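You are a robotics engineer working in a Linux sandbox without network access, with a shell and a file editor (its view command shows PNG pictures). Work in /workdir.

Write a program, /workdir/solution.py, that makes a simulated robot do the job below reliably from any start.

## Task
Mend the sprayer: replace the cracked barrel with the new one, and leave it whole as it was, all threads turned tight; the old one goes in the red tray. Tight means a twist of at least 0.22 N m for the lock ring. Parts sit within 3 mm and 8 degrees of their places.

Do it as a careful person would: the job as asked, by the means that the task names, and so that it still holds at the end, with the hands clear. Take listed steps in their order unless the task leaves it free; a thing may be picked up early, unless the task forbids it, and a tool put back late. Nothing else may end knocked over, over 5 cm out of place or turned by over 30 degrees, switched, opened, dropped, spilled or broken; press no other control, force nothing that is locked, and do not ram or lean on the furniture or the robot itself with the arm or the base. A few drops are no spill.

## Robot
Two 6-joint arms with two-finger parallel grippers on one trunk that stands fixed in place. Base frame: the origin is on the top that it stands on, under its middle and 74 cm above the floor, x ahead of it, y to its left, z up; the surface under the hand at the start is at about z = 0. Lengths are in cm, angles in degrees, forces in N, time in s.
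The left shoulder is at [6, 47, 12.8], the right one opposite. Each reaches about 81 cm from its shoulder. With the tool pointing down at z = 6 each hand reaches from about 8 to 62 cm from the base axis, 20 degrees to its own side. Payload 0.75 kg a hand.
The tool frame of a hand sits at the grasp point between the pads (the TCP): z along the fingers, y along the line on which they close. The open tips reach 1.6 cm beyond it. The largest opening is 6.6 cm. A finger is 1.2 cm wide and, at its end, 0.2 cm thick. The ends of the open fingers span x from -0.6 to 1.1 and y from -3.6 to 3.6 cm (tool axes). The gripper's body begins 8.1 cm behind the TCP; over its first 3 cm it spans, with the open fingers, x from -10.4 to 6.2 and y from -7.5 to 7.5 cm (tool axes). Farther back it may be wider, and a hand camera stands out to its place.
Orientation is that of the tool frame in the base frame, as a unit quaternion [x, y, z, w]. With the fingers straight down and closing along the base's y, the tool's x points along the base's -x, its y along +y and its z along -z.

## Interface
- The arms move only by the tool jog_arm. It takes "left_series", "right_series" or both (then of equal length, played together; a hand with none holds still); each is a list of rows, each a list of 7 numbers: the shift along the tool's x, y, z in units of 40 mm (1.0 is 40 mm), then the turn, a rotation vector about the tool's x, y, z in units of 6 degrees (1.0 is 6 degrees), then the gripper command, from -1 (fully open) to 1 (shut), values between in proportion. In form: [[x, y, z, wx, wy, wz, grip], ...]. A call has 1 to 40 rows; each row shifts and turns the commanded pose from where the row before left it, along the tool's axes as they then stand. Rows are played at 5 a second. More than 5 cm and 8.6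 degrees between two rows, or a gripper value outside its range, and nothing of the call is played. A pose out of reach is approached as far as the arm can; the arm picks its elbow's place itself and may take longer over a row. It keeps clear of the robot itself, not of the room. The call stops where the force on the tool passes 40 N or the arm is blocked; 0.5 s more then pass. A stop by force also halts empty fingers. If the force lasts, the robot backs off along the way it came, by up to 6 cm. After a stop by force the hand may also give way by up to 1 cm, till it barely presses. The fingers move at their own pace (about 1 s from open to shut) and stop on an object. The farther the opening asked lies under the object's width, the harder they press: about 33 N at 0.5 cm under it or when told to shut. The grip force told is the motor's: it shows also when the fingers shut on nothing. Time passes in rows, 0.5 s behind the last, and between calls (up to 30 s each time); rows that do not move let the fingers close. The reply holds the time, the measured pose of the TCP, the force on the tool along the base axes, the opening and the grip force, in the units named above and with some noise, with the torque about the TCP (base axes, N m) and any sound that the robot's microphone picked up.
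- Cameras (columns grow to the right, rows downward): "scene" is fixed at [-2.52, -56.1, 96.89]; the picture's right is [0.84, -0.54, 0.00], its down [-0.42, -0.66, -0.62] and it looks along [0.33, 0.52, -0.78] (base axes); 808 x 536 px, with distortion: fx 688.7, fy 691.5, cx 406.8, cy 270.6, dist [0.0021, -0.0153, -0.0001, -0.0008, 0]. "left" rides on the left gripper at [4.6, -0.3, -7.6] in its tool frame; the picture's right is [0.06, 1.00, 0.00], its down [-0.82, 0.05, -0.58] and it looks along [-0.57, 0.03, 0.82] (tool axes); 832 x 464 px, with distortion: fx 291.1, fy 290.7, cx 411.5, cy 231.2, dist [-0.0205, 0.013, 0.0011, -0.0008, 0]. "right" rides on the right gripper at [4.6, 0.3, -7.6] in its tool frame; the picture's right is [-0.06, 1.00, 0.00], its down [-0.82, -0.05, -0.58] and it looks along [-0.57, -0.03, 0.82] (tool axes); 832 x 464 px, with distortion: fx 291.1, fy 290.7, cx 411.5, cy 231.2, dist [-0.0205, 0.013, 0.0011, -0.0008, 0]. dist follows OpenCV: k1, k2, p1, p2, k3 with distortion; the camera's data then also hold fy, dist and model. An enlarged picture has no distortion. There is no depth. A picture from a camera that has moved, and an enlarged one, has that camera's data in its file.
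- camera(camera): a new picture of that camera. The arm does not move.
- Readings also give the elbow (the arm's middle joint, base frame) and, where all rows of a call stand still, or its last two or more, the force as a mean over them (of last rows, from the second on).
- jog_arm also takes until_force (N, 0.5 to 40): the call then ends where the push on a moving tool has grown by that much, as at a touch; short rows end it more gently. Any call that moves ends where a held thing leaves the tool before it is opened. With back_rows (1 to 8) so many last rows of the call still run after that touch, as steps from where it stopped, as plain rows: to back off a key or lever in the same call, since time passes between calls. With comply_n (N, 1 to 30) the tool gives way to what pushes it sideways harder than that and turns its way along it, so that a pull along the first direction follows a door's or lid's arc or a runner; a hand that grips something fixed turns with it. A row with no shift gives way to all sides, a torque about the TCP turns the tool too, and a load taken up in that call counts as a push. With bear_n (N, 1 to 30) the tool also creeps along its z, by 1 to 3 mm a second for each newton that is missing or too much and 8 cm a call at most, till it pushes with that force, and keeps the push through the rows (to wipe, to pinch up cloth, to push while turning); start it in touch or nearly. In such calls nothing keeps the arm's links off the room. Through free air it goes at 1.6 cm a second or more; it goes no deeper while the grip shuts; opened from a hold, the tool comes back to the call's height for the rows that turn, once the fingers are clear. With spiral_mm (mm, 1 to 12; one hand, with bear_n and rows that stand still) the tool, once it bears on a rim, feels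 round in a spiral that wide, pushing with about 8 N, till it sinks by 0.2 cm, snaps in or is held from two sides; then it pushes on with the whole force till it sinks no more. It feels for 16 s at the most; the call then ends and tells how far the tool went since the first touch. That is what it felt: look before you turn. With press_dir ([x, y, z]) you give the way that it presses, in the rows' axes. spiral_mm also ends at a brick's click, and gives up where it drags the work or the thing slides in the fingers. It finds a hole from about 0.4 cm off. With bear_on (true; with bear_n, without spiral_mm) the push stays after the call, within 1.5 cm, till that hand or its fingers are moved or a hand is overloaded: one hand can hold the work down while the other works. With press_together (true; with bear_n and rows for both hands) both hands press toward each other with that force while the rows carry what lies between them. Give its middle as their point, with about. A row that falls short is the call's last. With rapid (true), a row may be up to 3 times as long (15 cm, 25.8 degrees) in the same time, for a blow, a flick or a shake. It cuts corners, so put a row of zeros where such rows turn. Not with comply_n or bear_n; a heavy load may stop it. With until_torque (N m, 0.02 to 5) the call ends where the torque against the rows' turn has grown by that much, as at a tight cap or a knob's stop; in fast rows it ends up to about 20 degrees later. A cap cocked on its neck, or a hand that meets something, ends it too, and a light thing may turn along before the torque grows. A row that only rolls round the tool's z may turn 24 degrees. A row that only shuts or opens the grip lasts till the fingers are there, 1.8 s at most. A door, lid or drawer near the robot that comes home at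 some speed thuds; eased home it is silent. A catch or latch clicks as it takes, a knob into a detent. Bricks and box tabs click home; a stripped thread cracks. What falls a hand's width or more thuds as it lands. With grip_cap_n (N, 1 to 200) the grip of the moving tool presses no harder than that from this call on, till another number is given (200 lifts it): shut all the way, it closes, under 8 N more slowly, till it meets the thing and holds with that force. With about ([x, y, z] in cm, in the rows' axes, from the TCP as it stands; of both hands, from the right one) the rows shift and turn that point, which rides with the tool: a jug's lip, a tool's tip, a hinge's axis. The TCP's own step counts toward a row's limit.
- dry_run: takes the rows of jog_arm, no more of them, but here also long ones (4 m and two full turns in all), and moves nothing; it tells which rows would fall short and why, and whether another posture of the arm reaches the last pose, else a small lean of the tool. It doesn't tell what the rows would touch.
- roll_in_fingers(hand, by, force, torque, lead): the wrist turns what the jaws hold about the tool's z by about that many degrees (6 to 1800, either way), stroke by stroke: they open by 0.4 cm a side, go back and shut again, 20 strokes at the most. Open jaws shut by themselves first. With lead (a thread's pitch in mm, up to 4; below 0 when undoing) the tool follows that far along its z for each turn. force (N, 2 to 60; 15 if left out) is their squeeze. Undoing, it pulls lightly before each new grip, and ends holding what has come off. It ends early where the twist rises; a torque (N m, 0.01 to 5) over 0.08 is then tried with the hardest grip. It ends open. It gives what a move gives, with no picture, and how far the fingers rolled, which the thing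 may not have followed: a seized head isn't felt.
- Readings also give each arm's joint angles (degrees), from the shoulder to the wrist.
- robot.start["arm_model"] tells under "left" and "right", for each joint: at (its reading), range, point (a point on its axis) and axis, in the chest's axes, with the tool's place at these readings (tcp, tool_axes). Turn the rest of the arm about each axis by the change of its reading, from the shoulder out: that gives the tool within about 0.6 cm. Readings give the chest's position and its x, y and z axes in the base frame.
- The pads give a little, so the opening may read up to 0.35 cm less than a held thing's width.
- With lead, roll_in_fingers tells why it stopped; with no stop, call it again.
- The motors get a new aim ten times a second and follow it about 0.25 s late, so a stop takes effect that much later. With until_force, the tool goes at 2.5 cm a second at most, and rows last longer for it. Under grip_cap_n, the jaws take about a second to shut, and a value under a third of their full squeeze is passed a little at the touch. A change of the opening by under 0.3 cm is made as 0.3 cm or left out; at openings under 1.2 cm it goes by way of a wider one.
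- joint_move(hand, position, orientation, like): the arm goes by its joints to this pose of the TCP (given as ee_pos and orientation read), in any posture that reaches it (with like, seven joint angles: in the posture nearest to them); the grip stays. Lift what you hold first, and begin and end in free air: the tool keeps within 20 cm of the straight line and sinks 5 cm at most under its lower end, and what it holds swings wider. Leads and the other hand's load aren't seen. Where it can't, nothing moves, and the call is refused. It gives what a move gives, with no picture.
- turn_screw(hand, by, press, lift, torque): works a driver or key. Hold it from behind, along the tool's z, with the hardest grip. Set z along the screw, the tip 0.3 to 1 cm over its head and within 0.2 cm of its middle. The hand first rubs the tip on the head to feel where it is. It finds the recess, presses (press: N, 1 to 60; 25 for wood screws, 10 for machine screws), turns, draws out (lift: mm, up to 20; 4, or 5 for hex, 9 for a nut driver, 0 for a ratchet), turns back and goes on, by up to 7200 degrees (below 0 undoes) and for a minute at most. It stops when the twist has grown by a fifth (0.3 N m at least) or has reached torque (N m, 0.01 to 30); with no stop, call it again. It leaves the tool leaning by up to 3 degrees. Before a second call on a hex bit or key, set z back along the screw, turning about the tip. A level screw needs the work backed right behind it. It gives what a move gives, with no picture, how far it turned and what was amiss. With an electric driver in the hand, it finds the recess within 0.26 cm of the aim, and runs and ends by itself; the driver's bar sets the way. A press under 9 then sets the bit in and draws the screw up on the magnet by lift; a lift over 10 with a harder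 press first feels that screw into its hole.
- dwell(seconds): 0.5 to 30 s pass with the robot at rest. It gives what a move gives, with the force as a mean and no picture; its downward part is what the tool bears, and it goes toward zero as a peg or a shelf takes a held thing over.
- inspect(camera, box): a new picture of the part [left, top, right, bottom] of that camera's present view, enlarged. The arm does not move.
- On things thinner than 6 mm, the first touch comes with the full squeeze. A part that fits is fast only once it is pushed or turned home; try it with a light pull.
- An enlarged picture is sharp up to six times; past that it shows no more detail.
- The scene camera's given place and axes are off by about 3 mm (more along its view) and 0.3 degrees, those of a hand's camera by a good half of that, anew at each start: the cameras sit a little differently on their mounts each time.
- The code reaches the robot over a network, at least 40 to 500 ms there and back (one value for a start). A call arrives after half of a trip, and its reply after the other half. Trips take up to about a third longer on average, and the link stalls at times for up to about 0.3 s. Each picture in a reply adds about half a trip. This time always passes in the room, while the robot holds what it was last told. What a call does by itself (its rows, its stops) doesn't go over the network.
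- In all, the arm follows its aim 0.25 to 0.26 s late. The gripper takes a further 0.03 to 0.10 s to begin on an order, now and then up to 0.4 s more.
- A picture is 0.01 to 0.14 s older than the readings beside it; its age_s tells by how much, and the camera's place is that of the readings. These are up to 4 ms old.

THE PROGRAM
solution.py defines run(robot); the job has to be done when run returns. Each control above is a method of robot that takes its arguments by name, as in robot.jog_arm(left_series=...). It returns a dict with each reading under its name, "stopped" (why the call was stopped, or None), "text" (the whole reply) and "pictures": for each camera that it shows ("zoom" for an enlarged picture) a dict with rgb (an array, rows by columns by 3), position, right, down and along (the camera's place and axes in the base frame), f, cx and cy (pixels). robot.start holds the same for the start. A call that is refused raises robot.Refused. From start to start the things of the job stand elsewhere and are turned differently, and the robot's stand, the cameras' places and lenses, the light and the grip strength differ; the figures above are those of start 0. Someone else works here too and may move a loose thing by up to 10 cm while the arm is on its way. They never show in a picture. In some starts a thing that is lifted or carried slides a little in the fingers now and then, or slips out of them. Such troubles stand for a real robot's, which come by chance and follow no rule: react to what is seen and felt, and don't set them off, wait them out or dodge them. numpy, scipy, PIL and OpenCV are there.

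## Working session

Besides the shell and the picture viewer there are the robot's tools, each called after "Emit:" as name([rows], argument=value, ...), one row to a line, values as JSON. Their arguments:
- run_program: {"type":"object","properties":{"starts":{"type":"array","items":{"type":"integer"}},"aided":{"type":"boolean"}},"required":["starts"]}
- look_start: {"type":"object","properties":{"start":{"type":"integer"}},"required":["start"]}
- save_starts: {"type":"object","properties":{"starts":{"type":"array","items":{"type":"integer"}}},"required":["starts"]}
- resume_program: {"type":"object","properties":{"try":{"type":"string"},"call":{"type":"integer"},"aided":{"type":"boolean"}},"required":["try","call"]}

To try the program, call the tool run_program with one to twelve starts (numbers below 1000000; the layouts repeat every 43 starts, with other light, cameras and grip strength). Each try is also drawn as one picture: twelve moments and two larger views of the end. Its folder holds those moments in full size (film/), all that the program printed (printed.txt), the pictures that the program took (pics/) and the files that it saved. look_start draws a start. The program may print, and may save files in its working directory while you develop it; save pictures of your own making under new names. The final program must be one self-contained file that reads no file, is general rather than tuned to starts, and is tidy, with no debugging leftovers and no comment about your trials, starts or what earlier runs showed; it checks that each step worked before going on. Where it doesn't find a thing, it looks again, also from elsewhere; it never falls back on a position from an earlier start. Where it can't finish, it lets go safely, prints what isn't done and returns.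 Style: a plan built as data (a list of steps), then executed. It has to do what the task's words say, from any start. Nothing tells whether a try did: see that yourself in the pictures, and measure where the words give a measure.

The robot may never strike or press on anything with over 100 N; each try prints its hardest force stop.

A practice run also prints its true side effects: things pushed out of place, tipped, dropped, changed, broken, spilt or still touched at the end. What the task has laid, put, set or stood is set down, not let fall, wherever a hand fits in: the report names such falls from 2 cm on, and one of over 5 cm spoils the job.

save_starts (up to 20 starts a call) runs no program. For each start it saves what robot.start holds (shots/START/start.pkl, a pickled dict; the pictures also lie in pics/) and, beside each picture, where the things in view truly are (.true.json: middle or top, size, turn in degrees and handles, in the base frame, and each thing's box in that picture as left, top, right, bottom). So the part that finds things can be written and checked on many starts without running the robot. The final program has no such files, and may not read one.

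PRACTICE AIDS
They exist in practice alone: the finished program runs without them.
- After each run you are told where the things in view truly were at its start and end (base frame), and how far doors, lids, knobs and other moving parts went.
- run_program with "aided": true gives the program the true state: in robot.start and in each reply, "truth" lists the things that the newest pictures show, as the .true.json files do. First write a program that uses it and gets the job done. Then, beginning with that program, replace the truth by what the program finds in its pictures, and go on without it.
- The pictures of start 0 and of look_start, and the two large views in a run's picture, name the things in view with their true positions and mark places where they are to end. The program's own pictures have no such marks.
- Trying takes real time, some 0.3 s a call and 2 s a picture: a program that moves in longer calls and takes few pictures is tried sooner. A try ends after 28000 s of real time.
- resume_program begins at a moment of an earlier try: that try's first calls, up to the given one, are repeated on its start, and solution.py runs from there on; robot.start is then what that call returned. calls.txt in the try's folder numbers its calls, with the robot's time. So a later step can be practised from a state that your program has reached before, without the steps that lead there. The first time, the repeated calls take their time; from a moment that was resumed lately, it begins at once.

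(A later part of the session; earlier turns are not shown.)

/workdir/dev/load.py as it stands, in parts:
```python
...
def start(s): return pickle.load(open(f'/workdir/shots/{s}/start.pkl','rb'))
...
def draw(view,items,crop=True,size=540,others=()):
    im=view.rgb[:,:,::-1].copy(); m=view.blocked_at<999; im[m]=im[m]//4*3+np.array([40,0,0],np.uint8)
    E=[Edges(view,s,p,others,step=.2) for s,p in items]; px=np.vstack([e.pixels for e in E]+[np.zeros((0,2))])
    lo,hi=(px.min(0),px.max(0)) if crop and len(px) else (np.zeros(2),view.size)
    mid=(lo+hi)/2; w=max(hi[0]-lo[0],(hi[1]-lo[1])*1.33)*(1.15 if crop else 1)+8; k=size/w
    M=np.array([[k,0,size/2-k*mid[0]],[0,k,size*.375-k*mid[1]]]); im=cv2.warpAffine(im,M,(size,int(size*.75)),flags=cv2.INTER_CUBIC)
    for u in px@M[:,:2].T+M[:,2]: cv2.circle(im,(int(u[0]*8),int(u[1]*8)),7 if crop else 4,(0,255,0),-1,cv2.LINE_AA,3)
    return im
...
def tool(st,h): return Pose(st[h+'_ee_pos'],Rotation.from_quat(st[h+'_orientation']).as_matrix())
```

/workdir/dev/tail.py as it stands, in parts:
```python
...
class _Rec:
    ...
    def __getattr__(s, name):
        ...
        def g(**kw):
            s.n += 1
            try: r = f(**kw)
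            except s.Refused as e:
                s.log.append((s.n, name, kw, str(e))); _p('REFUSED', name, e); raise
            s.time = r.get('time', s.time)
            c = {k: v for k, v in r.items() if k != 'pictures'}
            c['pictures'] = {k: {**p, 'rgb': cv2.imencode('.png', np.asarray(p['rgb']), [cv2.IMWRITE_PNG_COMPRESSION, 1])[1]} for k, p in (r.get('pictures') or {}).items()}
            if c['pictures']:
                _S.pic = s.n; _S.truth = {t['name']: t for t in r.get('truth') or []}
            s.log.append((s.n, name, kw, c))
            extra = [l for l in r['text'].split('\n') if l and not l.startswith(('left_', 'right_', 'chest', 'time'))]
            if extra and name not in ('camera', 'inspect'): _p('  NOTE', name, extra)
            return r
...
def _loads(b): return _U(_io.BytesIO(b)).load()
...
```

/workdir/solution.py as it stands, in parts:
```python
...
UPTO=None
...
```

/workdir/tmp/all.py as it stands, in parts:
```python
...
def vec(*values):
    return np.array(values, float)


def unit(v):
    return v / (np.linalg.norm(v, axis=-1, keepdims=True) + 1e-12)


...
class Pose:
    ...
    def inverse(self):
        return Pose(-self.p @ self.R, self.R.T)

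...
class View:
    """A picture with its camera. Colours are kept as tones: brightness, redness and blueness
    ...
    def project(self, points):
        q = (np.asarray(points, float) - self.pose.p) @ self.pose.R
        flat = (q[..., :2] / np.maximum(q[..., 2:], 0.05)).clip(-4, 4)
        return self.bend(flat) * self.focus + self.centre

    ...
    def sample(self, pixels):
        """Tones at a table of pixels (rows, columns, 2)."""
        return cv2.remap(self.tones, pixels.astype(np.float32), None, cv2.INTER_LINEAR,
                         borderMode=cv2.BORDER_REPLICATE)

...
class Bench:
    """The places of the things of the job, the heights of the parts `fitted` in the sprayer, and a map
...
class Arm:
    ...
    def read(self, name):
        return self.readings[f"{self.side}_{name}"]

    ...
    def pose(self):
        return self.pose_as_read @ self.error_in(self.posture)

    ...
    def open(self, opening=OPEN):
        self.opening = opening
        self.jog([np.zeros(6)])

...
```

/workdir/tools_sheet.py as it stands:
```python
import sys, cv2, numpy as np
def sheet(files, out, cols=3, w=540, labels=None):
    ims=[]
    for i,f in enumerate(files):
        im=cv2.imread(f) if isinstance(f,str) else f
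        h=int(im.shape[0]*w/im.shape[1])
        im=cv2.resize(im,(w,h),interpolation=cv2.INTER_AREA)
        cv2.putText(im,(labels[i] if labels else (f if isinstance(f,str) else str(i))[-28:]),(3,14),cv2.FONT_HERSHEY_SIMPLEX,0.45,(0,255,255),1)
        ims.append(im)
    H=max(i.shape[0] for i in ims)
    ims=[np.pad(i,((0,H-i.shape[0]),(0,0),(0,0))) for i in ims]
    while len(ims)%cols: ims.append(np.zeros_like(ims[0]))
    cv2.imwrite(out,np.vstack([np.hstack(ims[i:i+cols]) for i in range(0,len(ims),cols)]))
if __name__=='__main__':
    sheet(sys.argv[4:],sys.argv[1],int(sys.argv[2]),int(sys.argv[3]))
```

```bash
cd /workdir; sed -i "s/if l and not l.startswith(('left_', 'right_', 'chest', 'time'))/if l and not l.startswith(('left_', 'right_', 'chest', 'time', 'left joints', 'right joints'))/" dev/tail.py; grep -v "joints allow" runs/012_start0/printed.txt | head -40; cat > dev/fits.py <<'E'
"""fits.py RUN [call numbers...] [-full] -> tmp/a.png overlays of the fits"""
from load import *
RESUME=None;UPTO=None
exec(open('/workdir/dev/tail.py').read()); fit_outline=_fo; Bench.hunt=_hunt
def rundir(n): return glob.glob('/workdir/runs/%03d_*'%n)[0]
def calls(n): return {c[0]:c for c in pickle.load(open(rundir(n)+'/calls.pkl','rb'))}
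def fits(n): return _loads(open(rundir(n)+'/fits.pkl','rb').read())
def picture(C,k):
    p=dict(list(C[k][3]['pictures'].values())[0]); p['rgb']=cv2.imdecode(p['rgb'],1); return p
def view_of(C,f):
    v=View(picture(C,f['n'])); v.pose=f['cam']; b=cv2.imdecode(f['blocked'],0).astype(np.float32); b[b==255]=1e3; v.blocked_at=b; return v
if __name__=='__main__':
    n=int(sys.argv[1]); ks=[int(a) for a in sys.argv[2:] if a[0]!='-']; C=calls(n); ims=[];labels=[]
    full='-full' in sys.argv; W=660 if full or '-big' in sys.argv else 400
    for f in fits(n):
        if ks and f['n'] not in ks: continue
        ims.append(draw(view_of(C,f),[(f['shape'],f['fit'].pose)],crop=not full,size=W,others=f['others'])); labels.append('%d q%.2f s%.2f'%(f['n'],f['fit'].quality,f['fit'].share))
    sheet(ims,'/workdir/tmp/a.png',min(len(ims),3 if W>400 else 5),W,labels); print(len(ims))
E
cd dev; python3 fits.py 12 -full
```

```text
  0    0.0  === STEP 0 look over the table real 0 s
  0    0.0  go_home L
  1    2.6   travel L <[29. 47. 33.] y180 t180.0> off [ 0.21  0.12 -0.05] 0.5 q [  1. -21.  91.  -0. 109.   0.]
  1    2.6  go_home R
  2    2.6   hunt sprayer q0.91 s1.00 <[30.69  7.44 -0.14] y-76 t0.3> 3.0s
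  2    2.6  locate sprayer q0.91 s1.00 [30.71  7.37  7.76] y-75.7 t0.3 TRUE [31.4, 7.7, 7.9] y-76 t0
  2    2.6   hunt red tray q0.98 s0.75 <[36.73 30.06 -0.69] y58 t3.9> 0.4s
  2    2.6  locate red tray q0.98 s0.75 [36.79 30.12  0.51] y58.5 t3.9 TRUE [37.3, 30.0, 1.2] y-123 t0
  2    2.6   hunt new barrel q0.74 s1.00 <[ 23.07 -10.97  -0.22] y-0 t1.6> 0.3s
  2    2.6  locate new barrel q0.74 s1.00 [ 22.98 -11.09   5.07] y-0.1 t1.6 TRUE [23.5, -10.9, 5.3] y38 t0
  2    2.6  find sprayer [R]
  2    2.6   go_home L
  3   11.1   travel R <[23.25 -8.89 27.  ] y-114 t180.0> off [-0.07 -0.17 -0.42] 1.1 q [ 66.  13.  66.  -1. 102.   0.]
  4   11.1   locate sprayer q0.93 s1.00 [32.2   7.65  7.72] y-76.6 t1.2 TRUE [31.4, 7.7, 7.9] y-76 t0
  4   11.1   errors R [ 0.07 -0.21 -0.09  1.05  0.37 -0.66]
  4   11.1  find sprayer [L]
  4   11.1   go_home R
  5   15.8    travel R <[ 29. -47.  33.] y180 t180.0> off [ 0.52  0.12 -0.46] 1.2 q [ -1. -20.  92.   1. 109.  -1.]
  6   18.8   travel L <[24.62 18.14 27.  ] y123 t180.0> off [-0.16  0.3  -0.17] 0.9 q [-57.  -3.  86.   0.  98.  -0.]
  7   18.8   locate sprayer q0.95 s1.00 [30.64  6.99  7.46] y-79.7 t0.2 TRUE [31.4, 7.7, 7.9] y-76 t0
  7   18.8   errors L [ 0.13 -0.29 -0.28 -0.07  0.39 -3.52]
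  7   18.8  find red tray [L]
  7   18.8   go_home R
  8   22.5   travel L <[26.27 35.89 21.  ] y151 t180.0> off [ 0.2  -0.52 -0.03] 0.7 q [-29. -23. 117.  -0.  87.   0.]
  9   22.5   locate red tray q0.97 s1.00 [37.61 29.55  1.13] y56.6 t2.5 TRUE [37.3, 30.0, 1.2] y-123 t0
  9   22.5  find new barrel
  9   22.5   go_home L
 10   25.8    travel L <[29. 47. 33.] y180 t180.0> off [-0.36  0.01 -0.31] 0.6 q [  1. -22.  93.  -0. 109.   0.]
 11   29.1   travel R <[ 17.85 -21.94  21.  ] y-115 t180.0> off [ 0.06 -0.16  0.25] 0.7 q [ 65. -16. 110.  -1.  86.   0.]
 12   29.1   locate new barrel q0.75 s1.00 [ 23.62 -10.14   4.57] y-0.1 t0.3 TRUE [23.5, -10.9, 5.3] y38 t0
done: look over the table
 13   29.1  === STEP 1 choose a place to work real 27 s
 13   29.1  work place <[28. 13.  0.] y-76 t0.0> back 45.11028194995264
done: choose a place to work
 13   29.1  === STEP 2 bring the new barrel within reach real 29 s
 13   29.1  bring new barrel
 13   29.1   pick_up R new barrel <[ 23.62 -10.14  -0.73] y-0 t0.0> <[-0.21  0.   10.77] y180 t165.0>
 13   29.1    go_home L
 14   36.2    travel R <[ 21.61 -10.14  16.81] y180 t165.0> off [-0.18 -0.2  -0.55] 0.8 q [ 74.   6.  96. -15.  75.  78.]
 15   36.2    locate new barrel q0.72 s1.00 [ 23.36 -10.77   5.  ] y-0.1 t0.3 TRUE [23.5, -10.9, 5.3] y38 t0
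9
```

View /workdir/tmp/a.png

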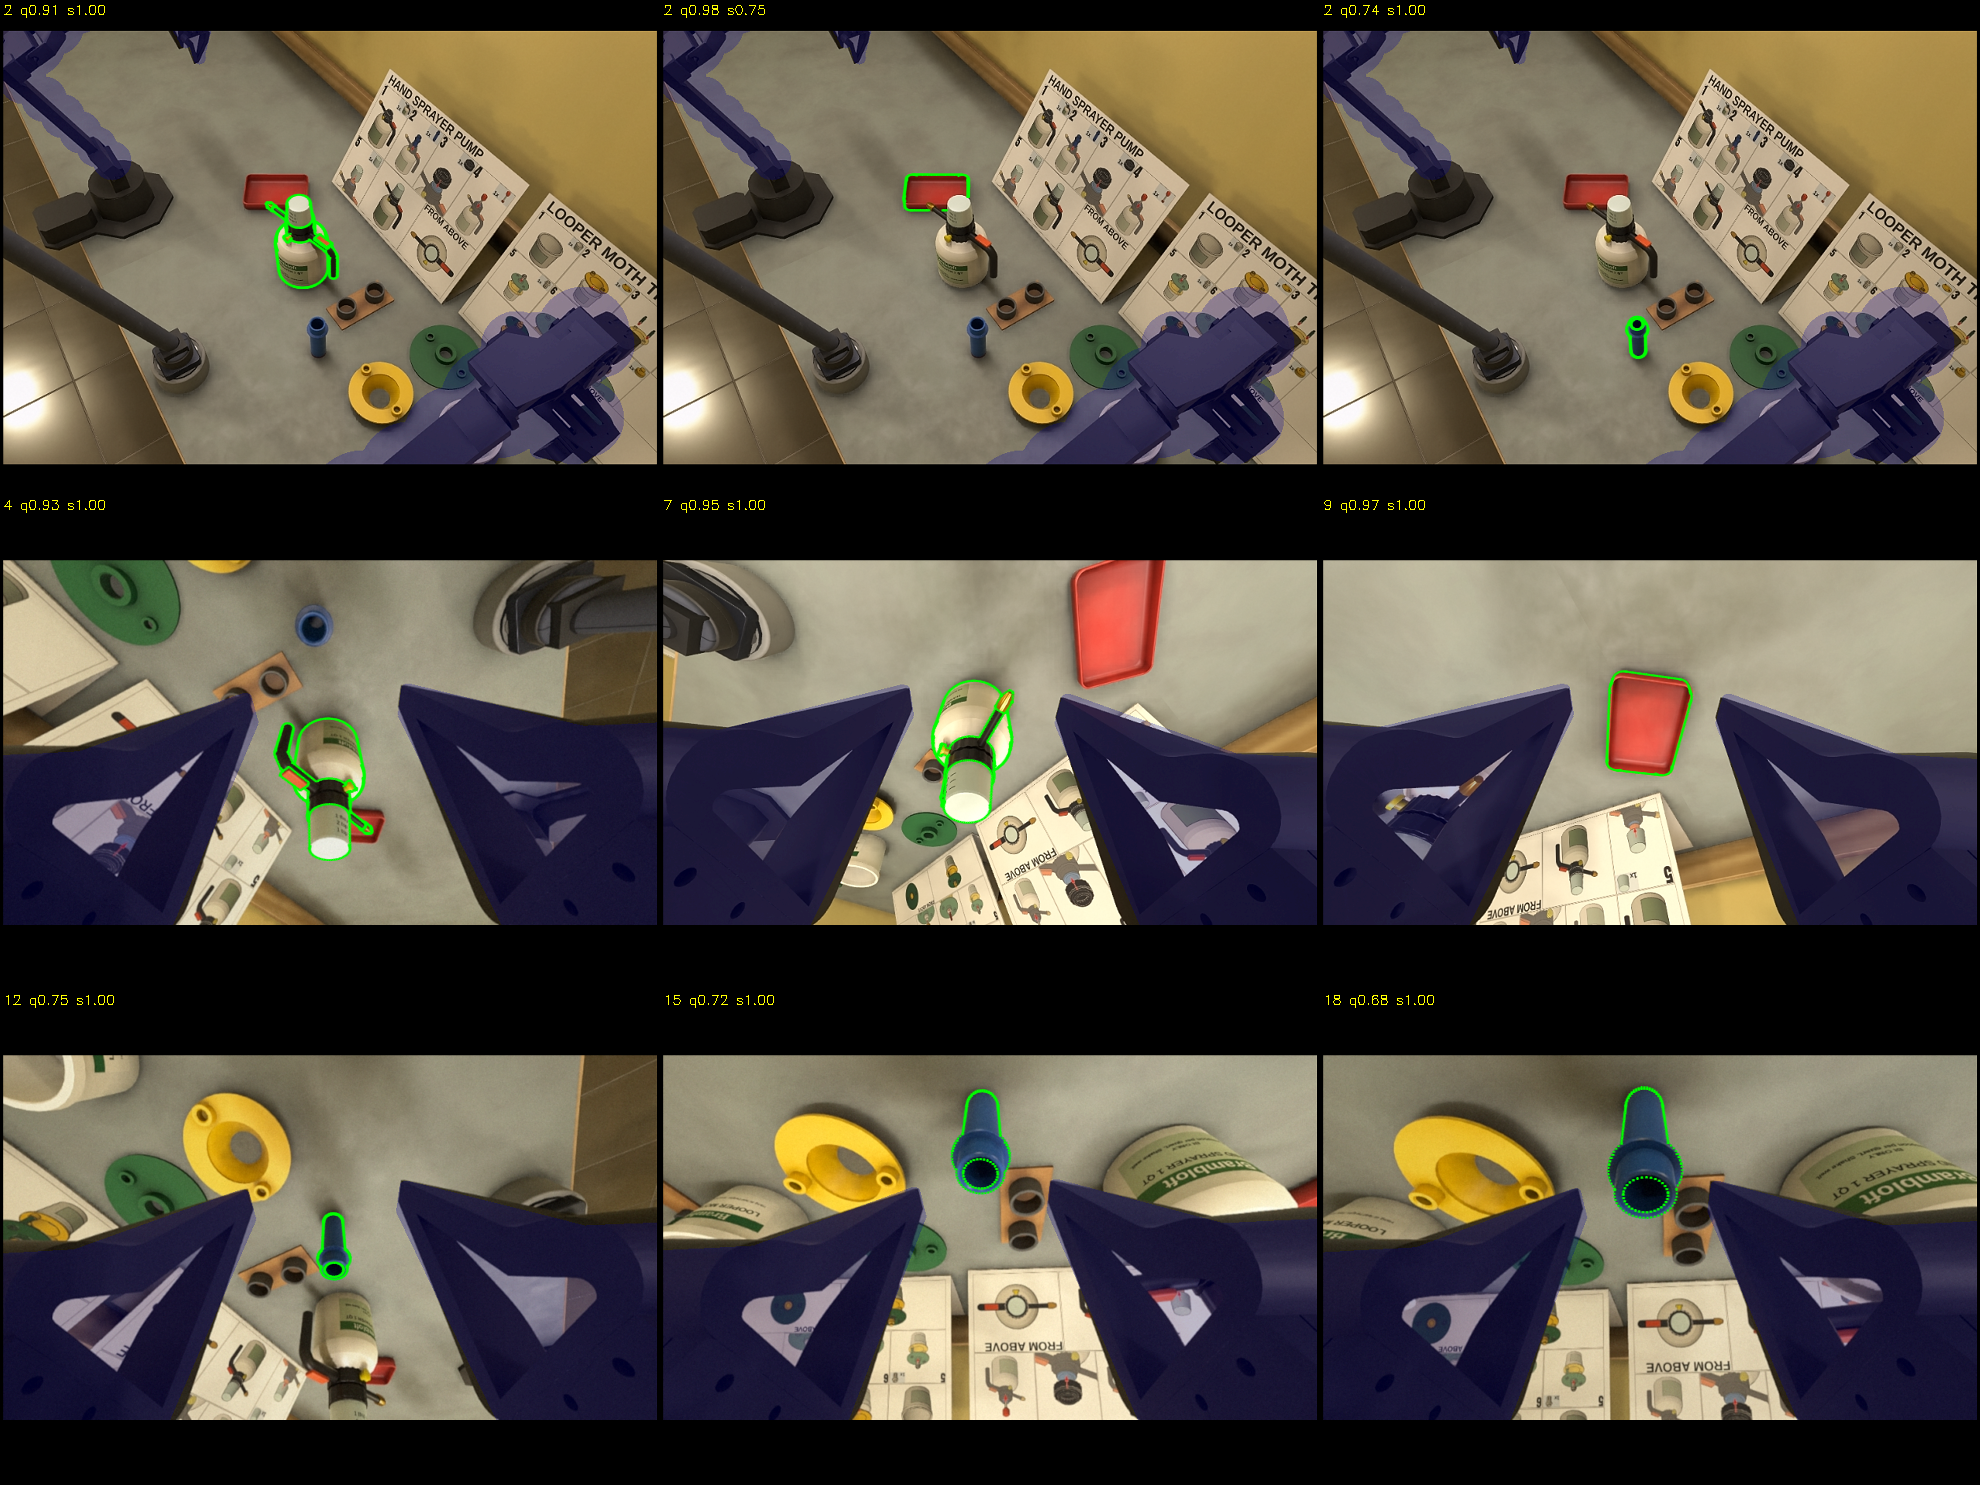

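```bash
cd /workdir/dev; cat > t10.py <<'E'
from load import *
ims=[];lab=[]
for s in (0,1,2,3,4,5):
    st=start(s)
    for h in('left','right'):
        v=View(st['pictures'][h]); T=tool(st,h); w=st[h+'_grip_width']/2
        im=v.rgb[:,:,::-1].copy(); k=2.2
        x0,y0=220,120
        im=cv2.resize(im[y0:y0+190,x0:x0+390],None,fx=k,fy=k,interpolation=cv2.INTER_CUBIC); im=(255*(im/255.)**.6).astype(np.uint8)
        for sg in(-1,1):
            for p in[(0.6,0,1.6),(-0.6,0,1.6),(0.6,.2,1.6)]:
                u=(v.project(T(vec(p[0],sg*(w+p[1]),p[2])))-(x0,y0)+.5)*k-.5; cv2.circle(im,tuple(u.round().astype(int).tolist()),2,(0,255,0),-1)
        ims.append(im); lab.append('%d %s %.2f'%(s,h,2*w))
sheet(ims[:8],'/workdir/tmp/a.png',2,858,lab)
E
python3 t10.py
```

```text
(no output)
```

View /workdir/tmp/a.png

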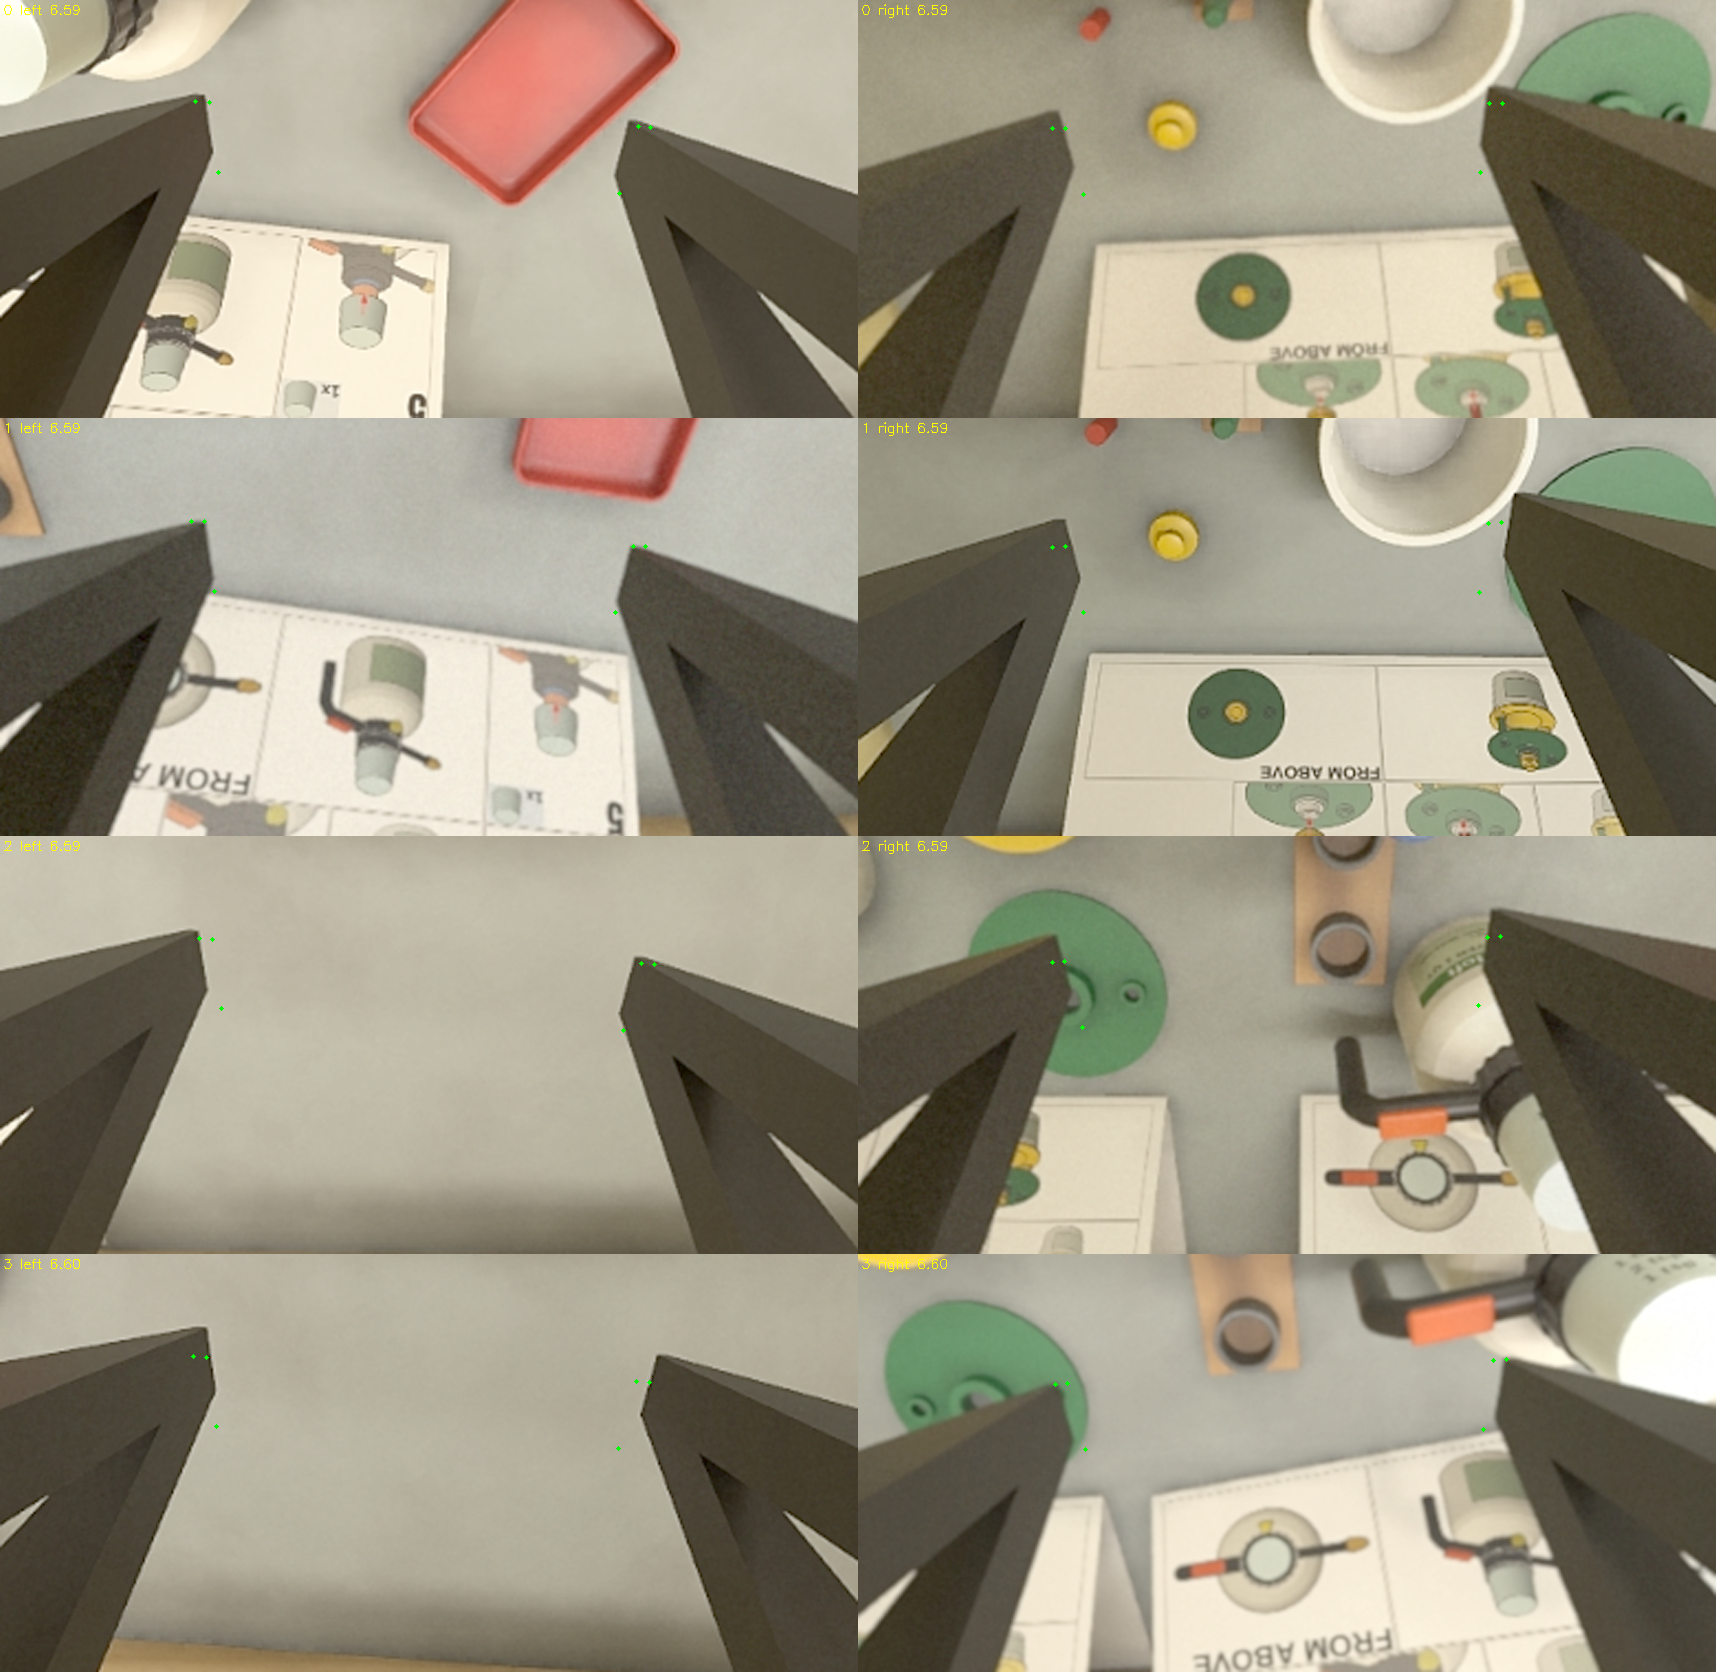

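```bash
cd /workdir/dev; cat > t11.py <<'E'
from load import *
from scipy.optimize import minimize
D=[]
for s in range(20):
    st=start(s)
    for h in('left','right'):
        v=View(st['pictures'][h]); T=tool(st,h); v.pose=T.inverse()@v.pose; D.append((v,st[h+'_grip_width'],s,h))
def pts(G,w):
    G=np.array(G); t=np.linspace(.12,.88,8)[:,None,None]
    P=(G[:-1]+t*(G[1:]-G[:-1])).reshape(-1,3)+(0,w/2,0); A=np.tile(G[1:]-G[:-1],(8,1))
    return np.vstack([P,P*(1,-1,1)]),np.vstack([A,-A*(1,-1,1)])
def score(v,w,G,shifts,gap):
    P,A=pts(G,w); n=unit(v.project(P+.01*A)-v.project(P))[:,::-1]*(1,-1)*gap
    u=v.project(P-shifts[:,None]); d=v.sample(u+n)[...,0]-v.sample(u-n)[...,0]
    return np.sqrt(d.clip(0)).mean(1)
def find(v,w,G):
    c=np.zeros(3)
    for step,half,gap in((.15,6,3.),(.05,3,1.5),(.015,3,1.)):
        S=c+step*np.array(list(itertools.product(range(-half,half+1),repeat=3))); sc=score(v,w,G,S,gap); c=S[sc.argmax()]
    return c,sc.max()
def geo(p): return [(p[0],p[1],-1.0),(p[2],0.05,1.6),(p[3],0,1.6),(p[4],0,-1.5)]
p=np.array([1.1,1.6,.8,-.2,-.75])
for it in range(6):
    R=[find(v,w,geo(p)) for v,w,_,_ in D]; C=np.array([r[0] for r in R]); m=C.mean(0)
    print(p,'mean',m,'sd',C.std(0),'score',np.mean([r[1] for r in R]),min(r[1] for r in R))
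    C2=C-m*(1,0,0)
    f=lambda p:-np.mean([score(v,w,geo([1.1+p[2]-.8,*p[1:]]),c[None],1.5)[0] for (v,w,_,_),c in zip(D,C2)])
    p=minimize(f,p,method='Powell',options=dict(xtol=.003,ftol=1e-4,direc=np.eye(5)*.05)).x; p[0]=1.1+p[2]-.8
for (v,w,s,h),r in zip(D,R): print(s,h,r[0],'cam',r[0]@v.pose.R,'%.2f'%r[1])
ims=[]
for (v,w,s,h),r in list(zip(D,R))[:8]:
    im=v.rgb[:,:,::-1].copy(); k=2.; x0,y0=200,120; im=cv2.resize(im[y0:y0+170,x0:x0+430],None,fx=k,fy=k,interpolation=cv2.INTER_CUBIC)
    for u in (v.project(pts(geo(p),w)[0]-r[0])-(x0,y0)+.5)*k-.5: cv2.circle(im,tuple(u.round().astype(int).tolist()),1,(0,255,0),-1)
    ims.append(im)
sheet(ims[:6],'/workdir/tmp/a.png',2,860)
E
python3 t11.py
```

```text
[ 1.1   1.6   0.8  -0.2  -0.75] mean [ 0.04 -0.19  0.08] sd [0.79 0.7  0.72] score 0.10428907 0.058237385
[ 1.06  1.6   0.76 -0.21 -0.81] mean [ 0.12 -0.22  0.22] sd [0.8  0.63 0.69] score 0.104752816 0.058089007
[ 0.96  1.31  0.66 -0.33 -0.93] mean [ 0.29 -0.14  0.04] sd [0.72 0.65 0.71] score 0.10655771 0.06700323
[ 0.66  1.32  0.36 -0.59 -1.23] mean [ 0.54 -0.15  0.32] sd [0.63 0.55 0.71] score 0.112830974 0.06553847
[ 0.13  1.32 -0.17 -1.13 -1.76] mean [ 0.62 -0.13  0.21] sd [0.41 0.46 0.69] score 0.11972208 0.066509485
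[ 0.09  1.33 -0.21 -1.78 -2.36] mean [ 0.69 -0.22  0.17] sd [0.25 0.49 0.73] score 0.11692232 0.07737326
0 left [0.8  0.08 0.82] cam [ 0.13 -1.12  0.21] 0.09
0 right [ 0.93  0.48 -0.17] cam [ 0.43 -0.69 -0.69] 0.09
1 left [0.96 0.46 0.46] cam [ 0.52 -1.03 -0.16] 0.15
1 right [ 0.37 -1.03  0.73] cam [-1.05 -0.67  0.42] 0.11
2 left [ 0.68 -0.53  0.9 ] cam [-0.49 -1.1   0.33] 0.08
2 right [ 0.95 -0.73  0.36] cam [-0.79 -0.95 -0.22] 0.11
3 left [ 0.12 -0.77  0.93] cam [-0.75 -0.67  0.67] 0.09
3 right [ 0.77 -0.18  0.7 ] cam [-0.23 -1.02  0.14] 0.14
4 left [ 0.37 -0.67  0.86] cam [-0.65 -0.83  0.47] 0.08
4 right [0.68 0.17 0.39] cam [ 0.13 -0.79 -0.08] 0.11
5 left [ 0.8  -0.4  -0.78] cam [-0.35 -0.22 -1.11] 0.15
5 right [ 0.71  0.93 -0.98] cam [ 0.88 -0.07 -1.24] 0.08
6 left [ 0.9  -0.16  0.01] cam [-0.11 -0.75 -0.51] 0.10
6 right [ 0.98 -0.2  -0.83] cam [-0.26 -0.32 -1.24] 0.17
7 left [ 0.75 -0.33  0.52] cam [-0.29 -0.93 -0.01] 0.15
7 right [ 0.68  0.92 -1.09] cam [ 0.88  0.03 -1.32] 0.11
8 left [ 0.73 -0.01  0.45] cam [ 0.03 -0.86 -0.06] 0.14
8 right [ 0.25 -0.13 -1.05] cam [-0.15  0.41 -1.  ] 0.12
9 left [ 0.7  -0.16  0.91] cam [-0.12 -1.11  0.34] 0.11
9 right [ 1.   -0.67 -0.53] cam [-0.72 -0.48 -0.98] 0.13
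10 left [ 0.73  0.35 -0.78] cam [ 0.39 -0.13 -1.05] 0.10
10 right [ 0.9  -0.88  0.83] cam [-0.94 -1.17  0.2 ] 0.11
11 left [ 0.53 -0.46  0.6 ] cam [-0.43 -0.8   0.18] 0.08
11 right [ 0.75 -0.28 -0.55] cam [-0.33 -0.28 -0.88] 0.17
12 left [ 0.16 -0.65  0.57] cam [-0.64 -0.49  0.35] 0.10
12 right [0.25 0.55 0.67] cam [ 0.53 -0.61  0.38] 0.14
13 left [ 0.29 -0.8   1.  ] cam [-0.78 -0.86  0.63] 0.10
13 right [0.95 0.2  0.67] cam [ 0.14 -1.17 -0.01] 0.09
14 left [1.   0.27 0.73] cam [ 0.32 -1.23  0.04] 0.11
14 right [ 0.67 -0.7   0.83] cam [-0.74 -0.99  0.32] 0.12
15 left [ 0.3  -0.5   0.85] cam [-0.48 -0.76  0.5 ] 0.13
15 right [ 0.7   0.01 -0.54] cam [-0.03 -0.25 -0.85] 0.12
16 left [ 0.65 -0.45 -1.03] cam [-0.41  0.04 -1.23] 0.13
16 right [ 0.98 -0.9  -0.65] cam [-0.96 -0.39 -1.07] 0.14
17 left [ 0.72 -0.85  0.77] cam [-0.8  -1.07  0.18] 0.12
17 right [ 0.77 -0.53  1.09] cam [-0.58 -1.23  0.47] 0.14
18 left [0.86 0.1  0.3 ] cam [ 0.15 -0.87 -0.25] 0.13
18 right [ 0.36 -0.14  0.6 ] cam [-0.16 -0.64  0.29] 0.14
19 left [ 1.    0.05 -0.88] cam [ 0.11 -0.31 -1.29] 0.11
19 right [ 0.77 -0.11 -0.89] cam [-0.16 -0.1  -1.17] 0.11
```

View /workdir/tmp/a.png

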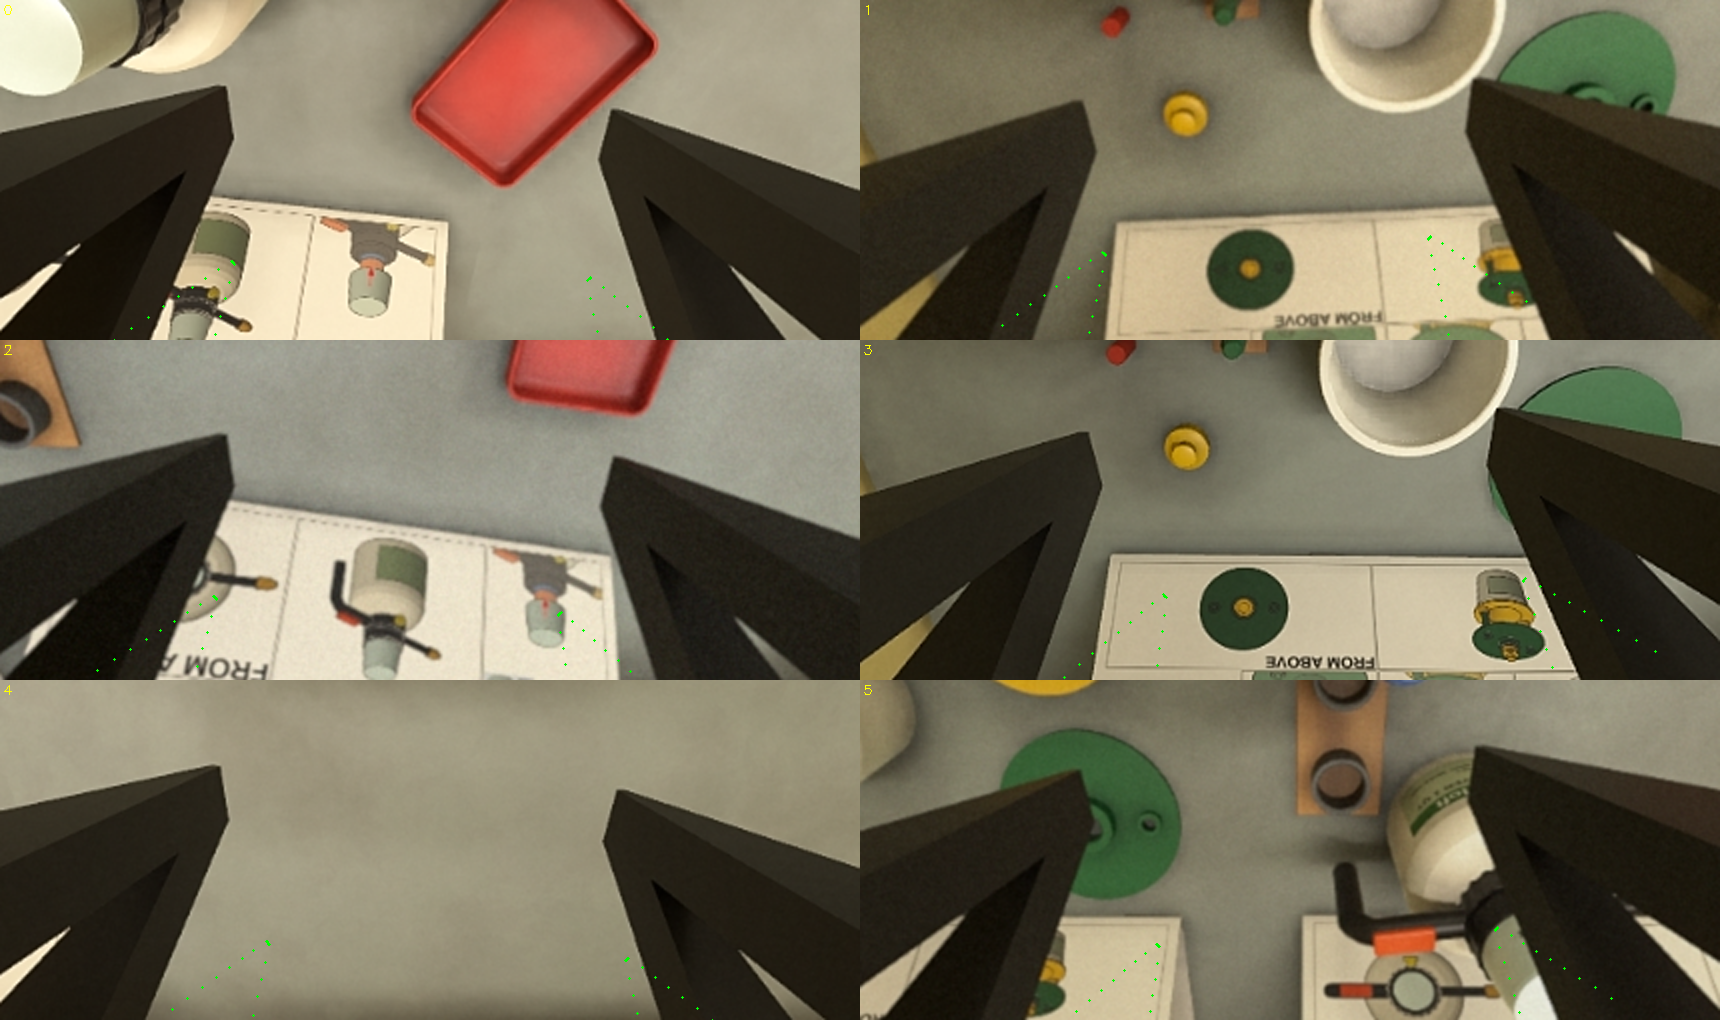

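```bash
cd /workdir/dev; sed -i 's/\[:,::-1\]\*(1,-1)\*gap/[:,::-1]*(-1,1)*gap/' t11.py; python3 t11.py | awk 'NR<=6 || NR%3==0 || NR<10'
```

```text
[ 1.1   1.6   0.8  -0.2  -0.75] mean [-0.13 -0.01 -0.06] sd [0.17 0.12 0.2 ] score 0.4995264 0.41059485
[ 1.18  2.02  0.88 -0.1  -0.62] mean [-0.   -0.01 -0.05] sd [0.17 0.12 0.2 ] score 0.52104294 0.4300929
[ 1.18  2.05  0.88 -0.1  -0.62] mean [-0.   -0.01 -0.04] sd [0.17 0.12 0.2 ] score 0.5209565 0.4307563
[ 1.18  2.06  0.88 -0.1  -0.62] mean [-0.   -0.01 -0.04] sd [0.17 0.12 0.2 ] score 0.5210698 0.431519
[ 1.18  2.06  0.88 -0.1  -0.62] mean [-0.   -0.01 -0.04] sd [0.17 0.12 0.2 ] score 0.5211133 0.43153897
[ 1.18  2.06  0.88 -0.1  -0.62] mean [-0.   -0.01 -0.04] sd [0.17 0.12 0.2 ] score 0.5210775 0.43136397
0 left [ 0.23  0.11 -0.18] cam [ 0.13 -0.08 -0.28] 0.58
0 right [ 0.    0.04 -0.11] cam [ 0.04  0.06 -0.1 ] 0.48
1 left [ 0.3   0.01 -0.06] cam [ 0.03 -0.21 -0.22] 0.55
2 right [-0.18  0.   -0.03] cam [0.01 0.17 0.08] 0.46
4 left [-0.03 -0.04 -0.05] cam [-0.04  0.05 -0.03] 0.54
5 right [ 0.33  0.27 -0.1 ] cam [ 0.24 -0.23 -0.28] 0.47
7 left [ 0.15  0.28 -0.1 ] cam [ 0.29 -0.05 -0.16] 0.56
8 right [-0.04 -0.05  0.18] cam [-0.05 -0.08  0.17] 0.51
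10 left [ 0.01  0.08 -0.28] cam [ 0.09  0.15 -0.23] 0.49
11 right [ 0.11 -0.12 -0.05] cam [-0.13 -0.06 -0.1 ] 0.58
13 left [-0.07 -0.04 -0.3 ] cam [-0.04  0.23 -0.21] 0.54
14 right [ 0.04 -0.07  0.06] cam [-0.07 -0.06  0.04] 0.44
16 left [-0.4  -0.05  0.25] cam [-0.07  0.18  0.43] 0.49
17 right [-0.14 -0.25  0.22] cam [-0.24 -0.    0.27] 0.49
19 left [0.08 0.   0.09] cam [ 0.   -0.11  0.02] 0.51
```

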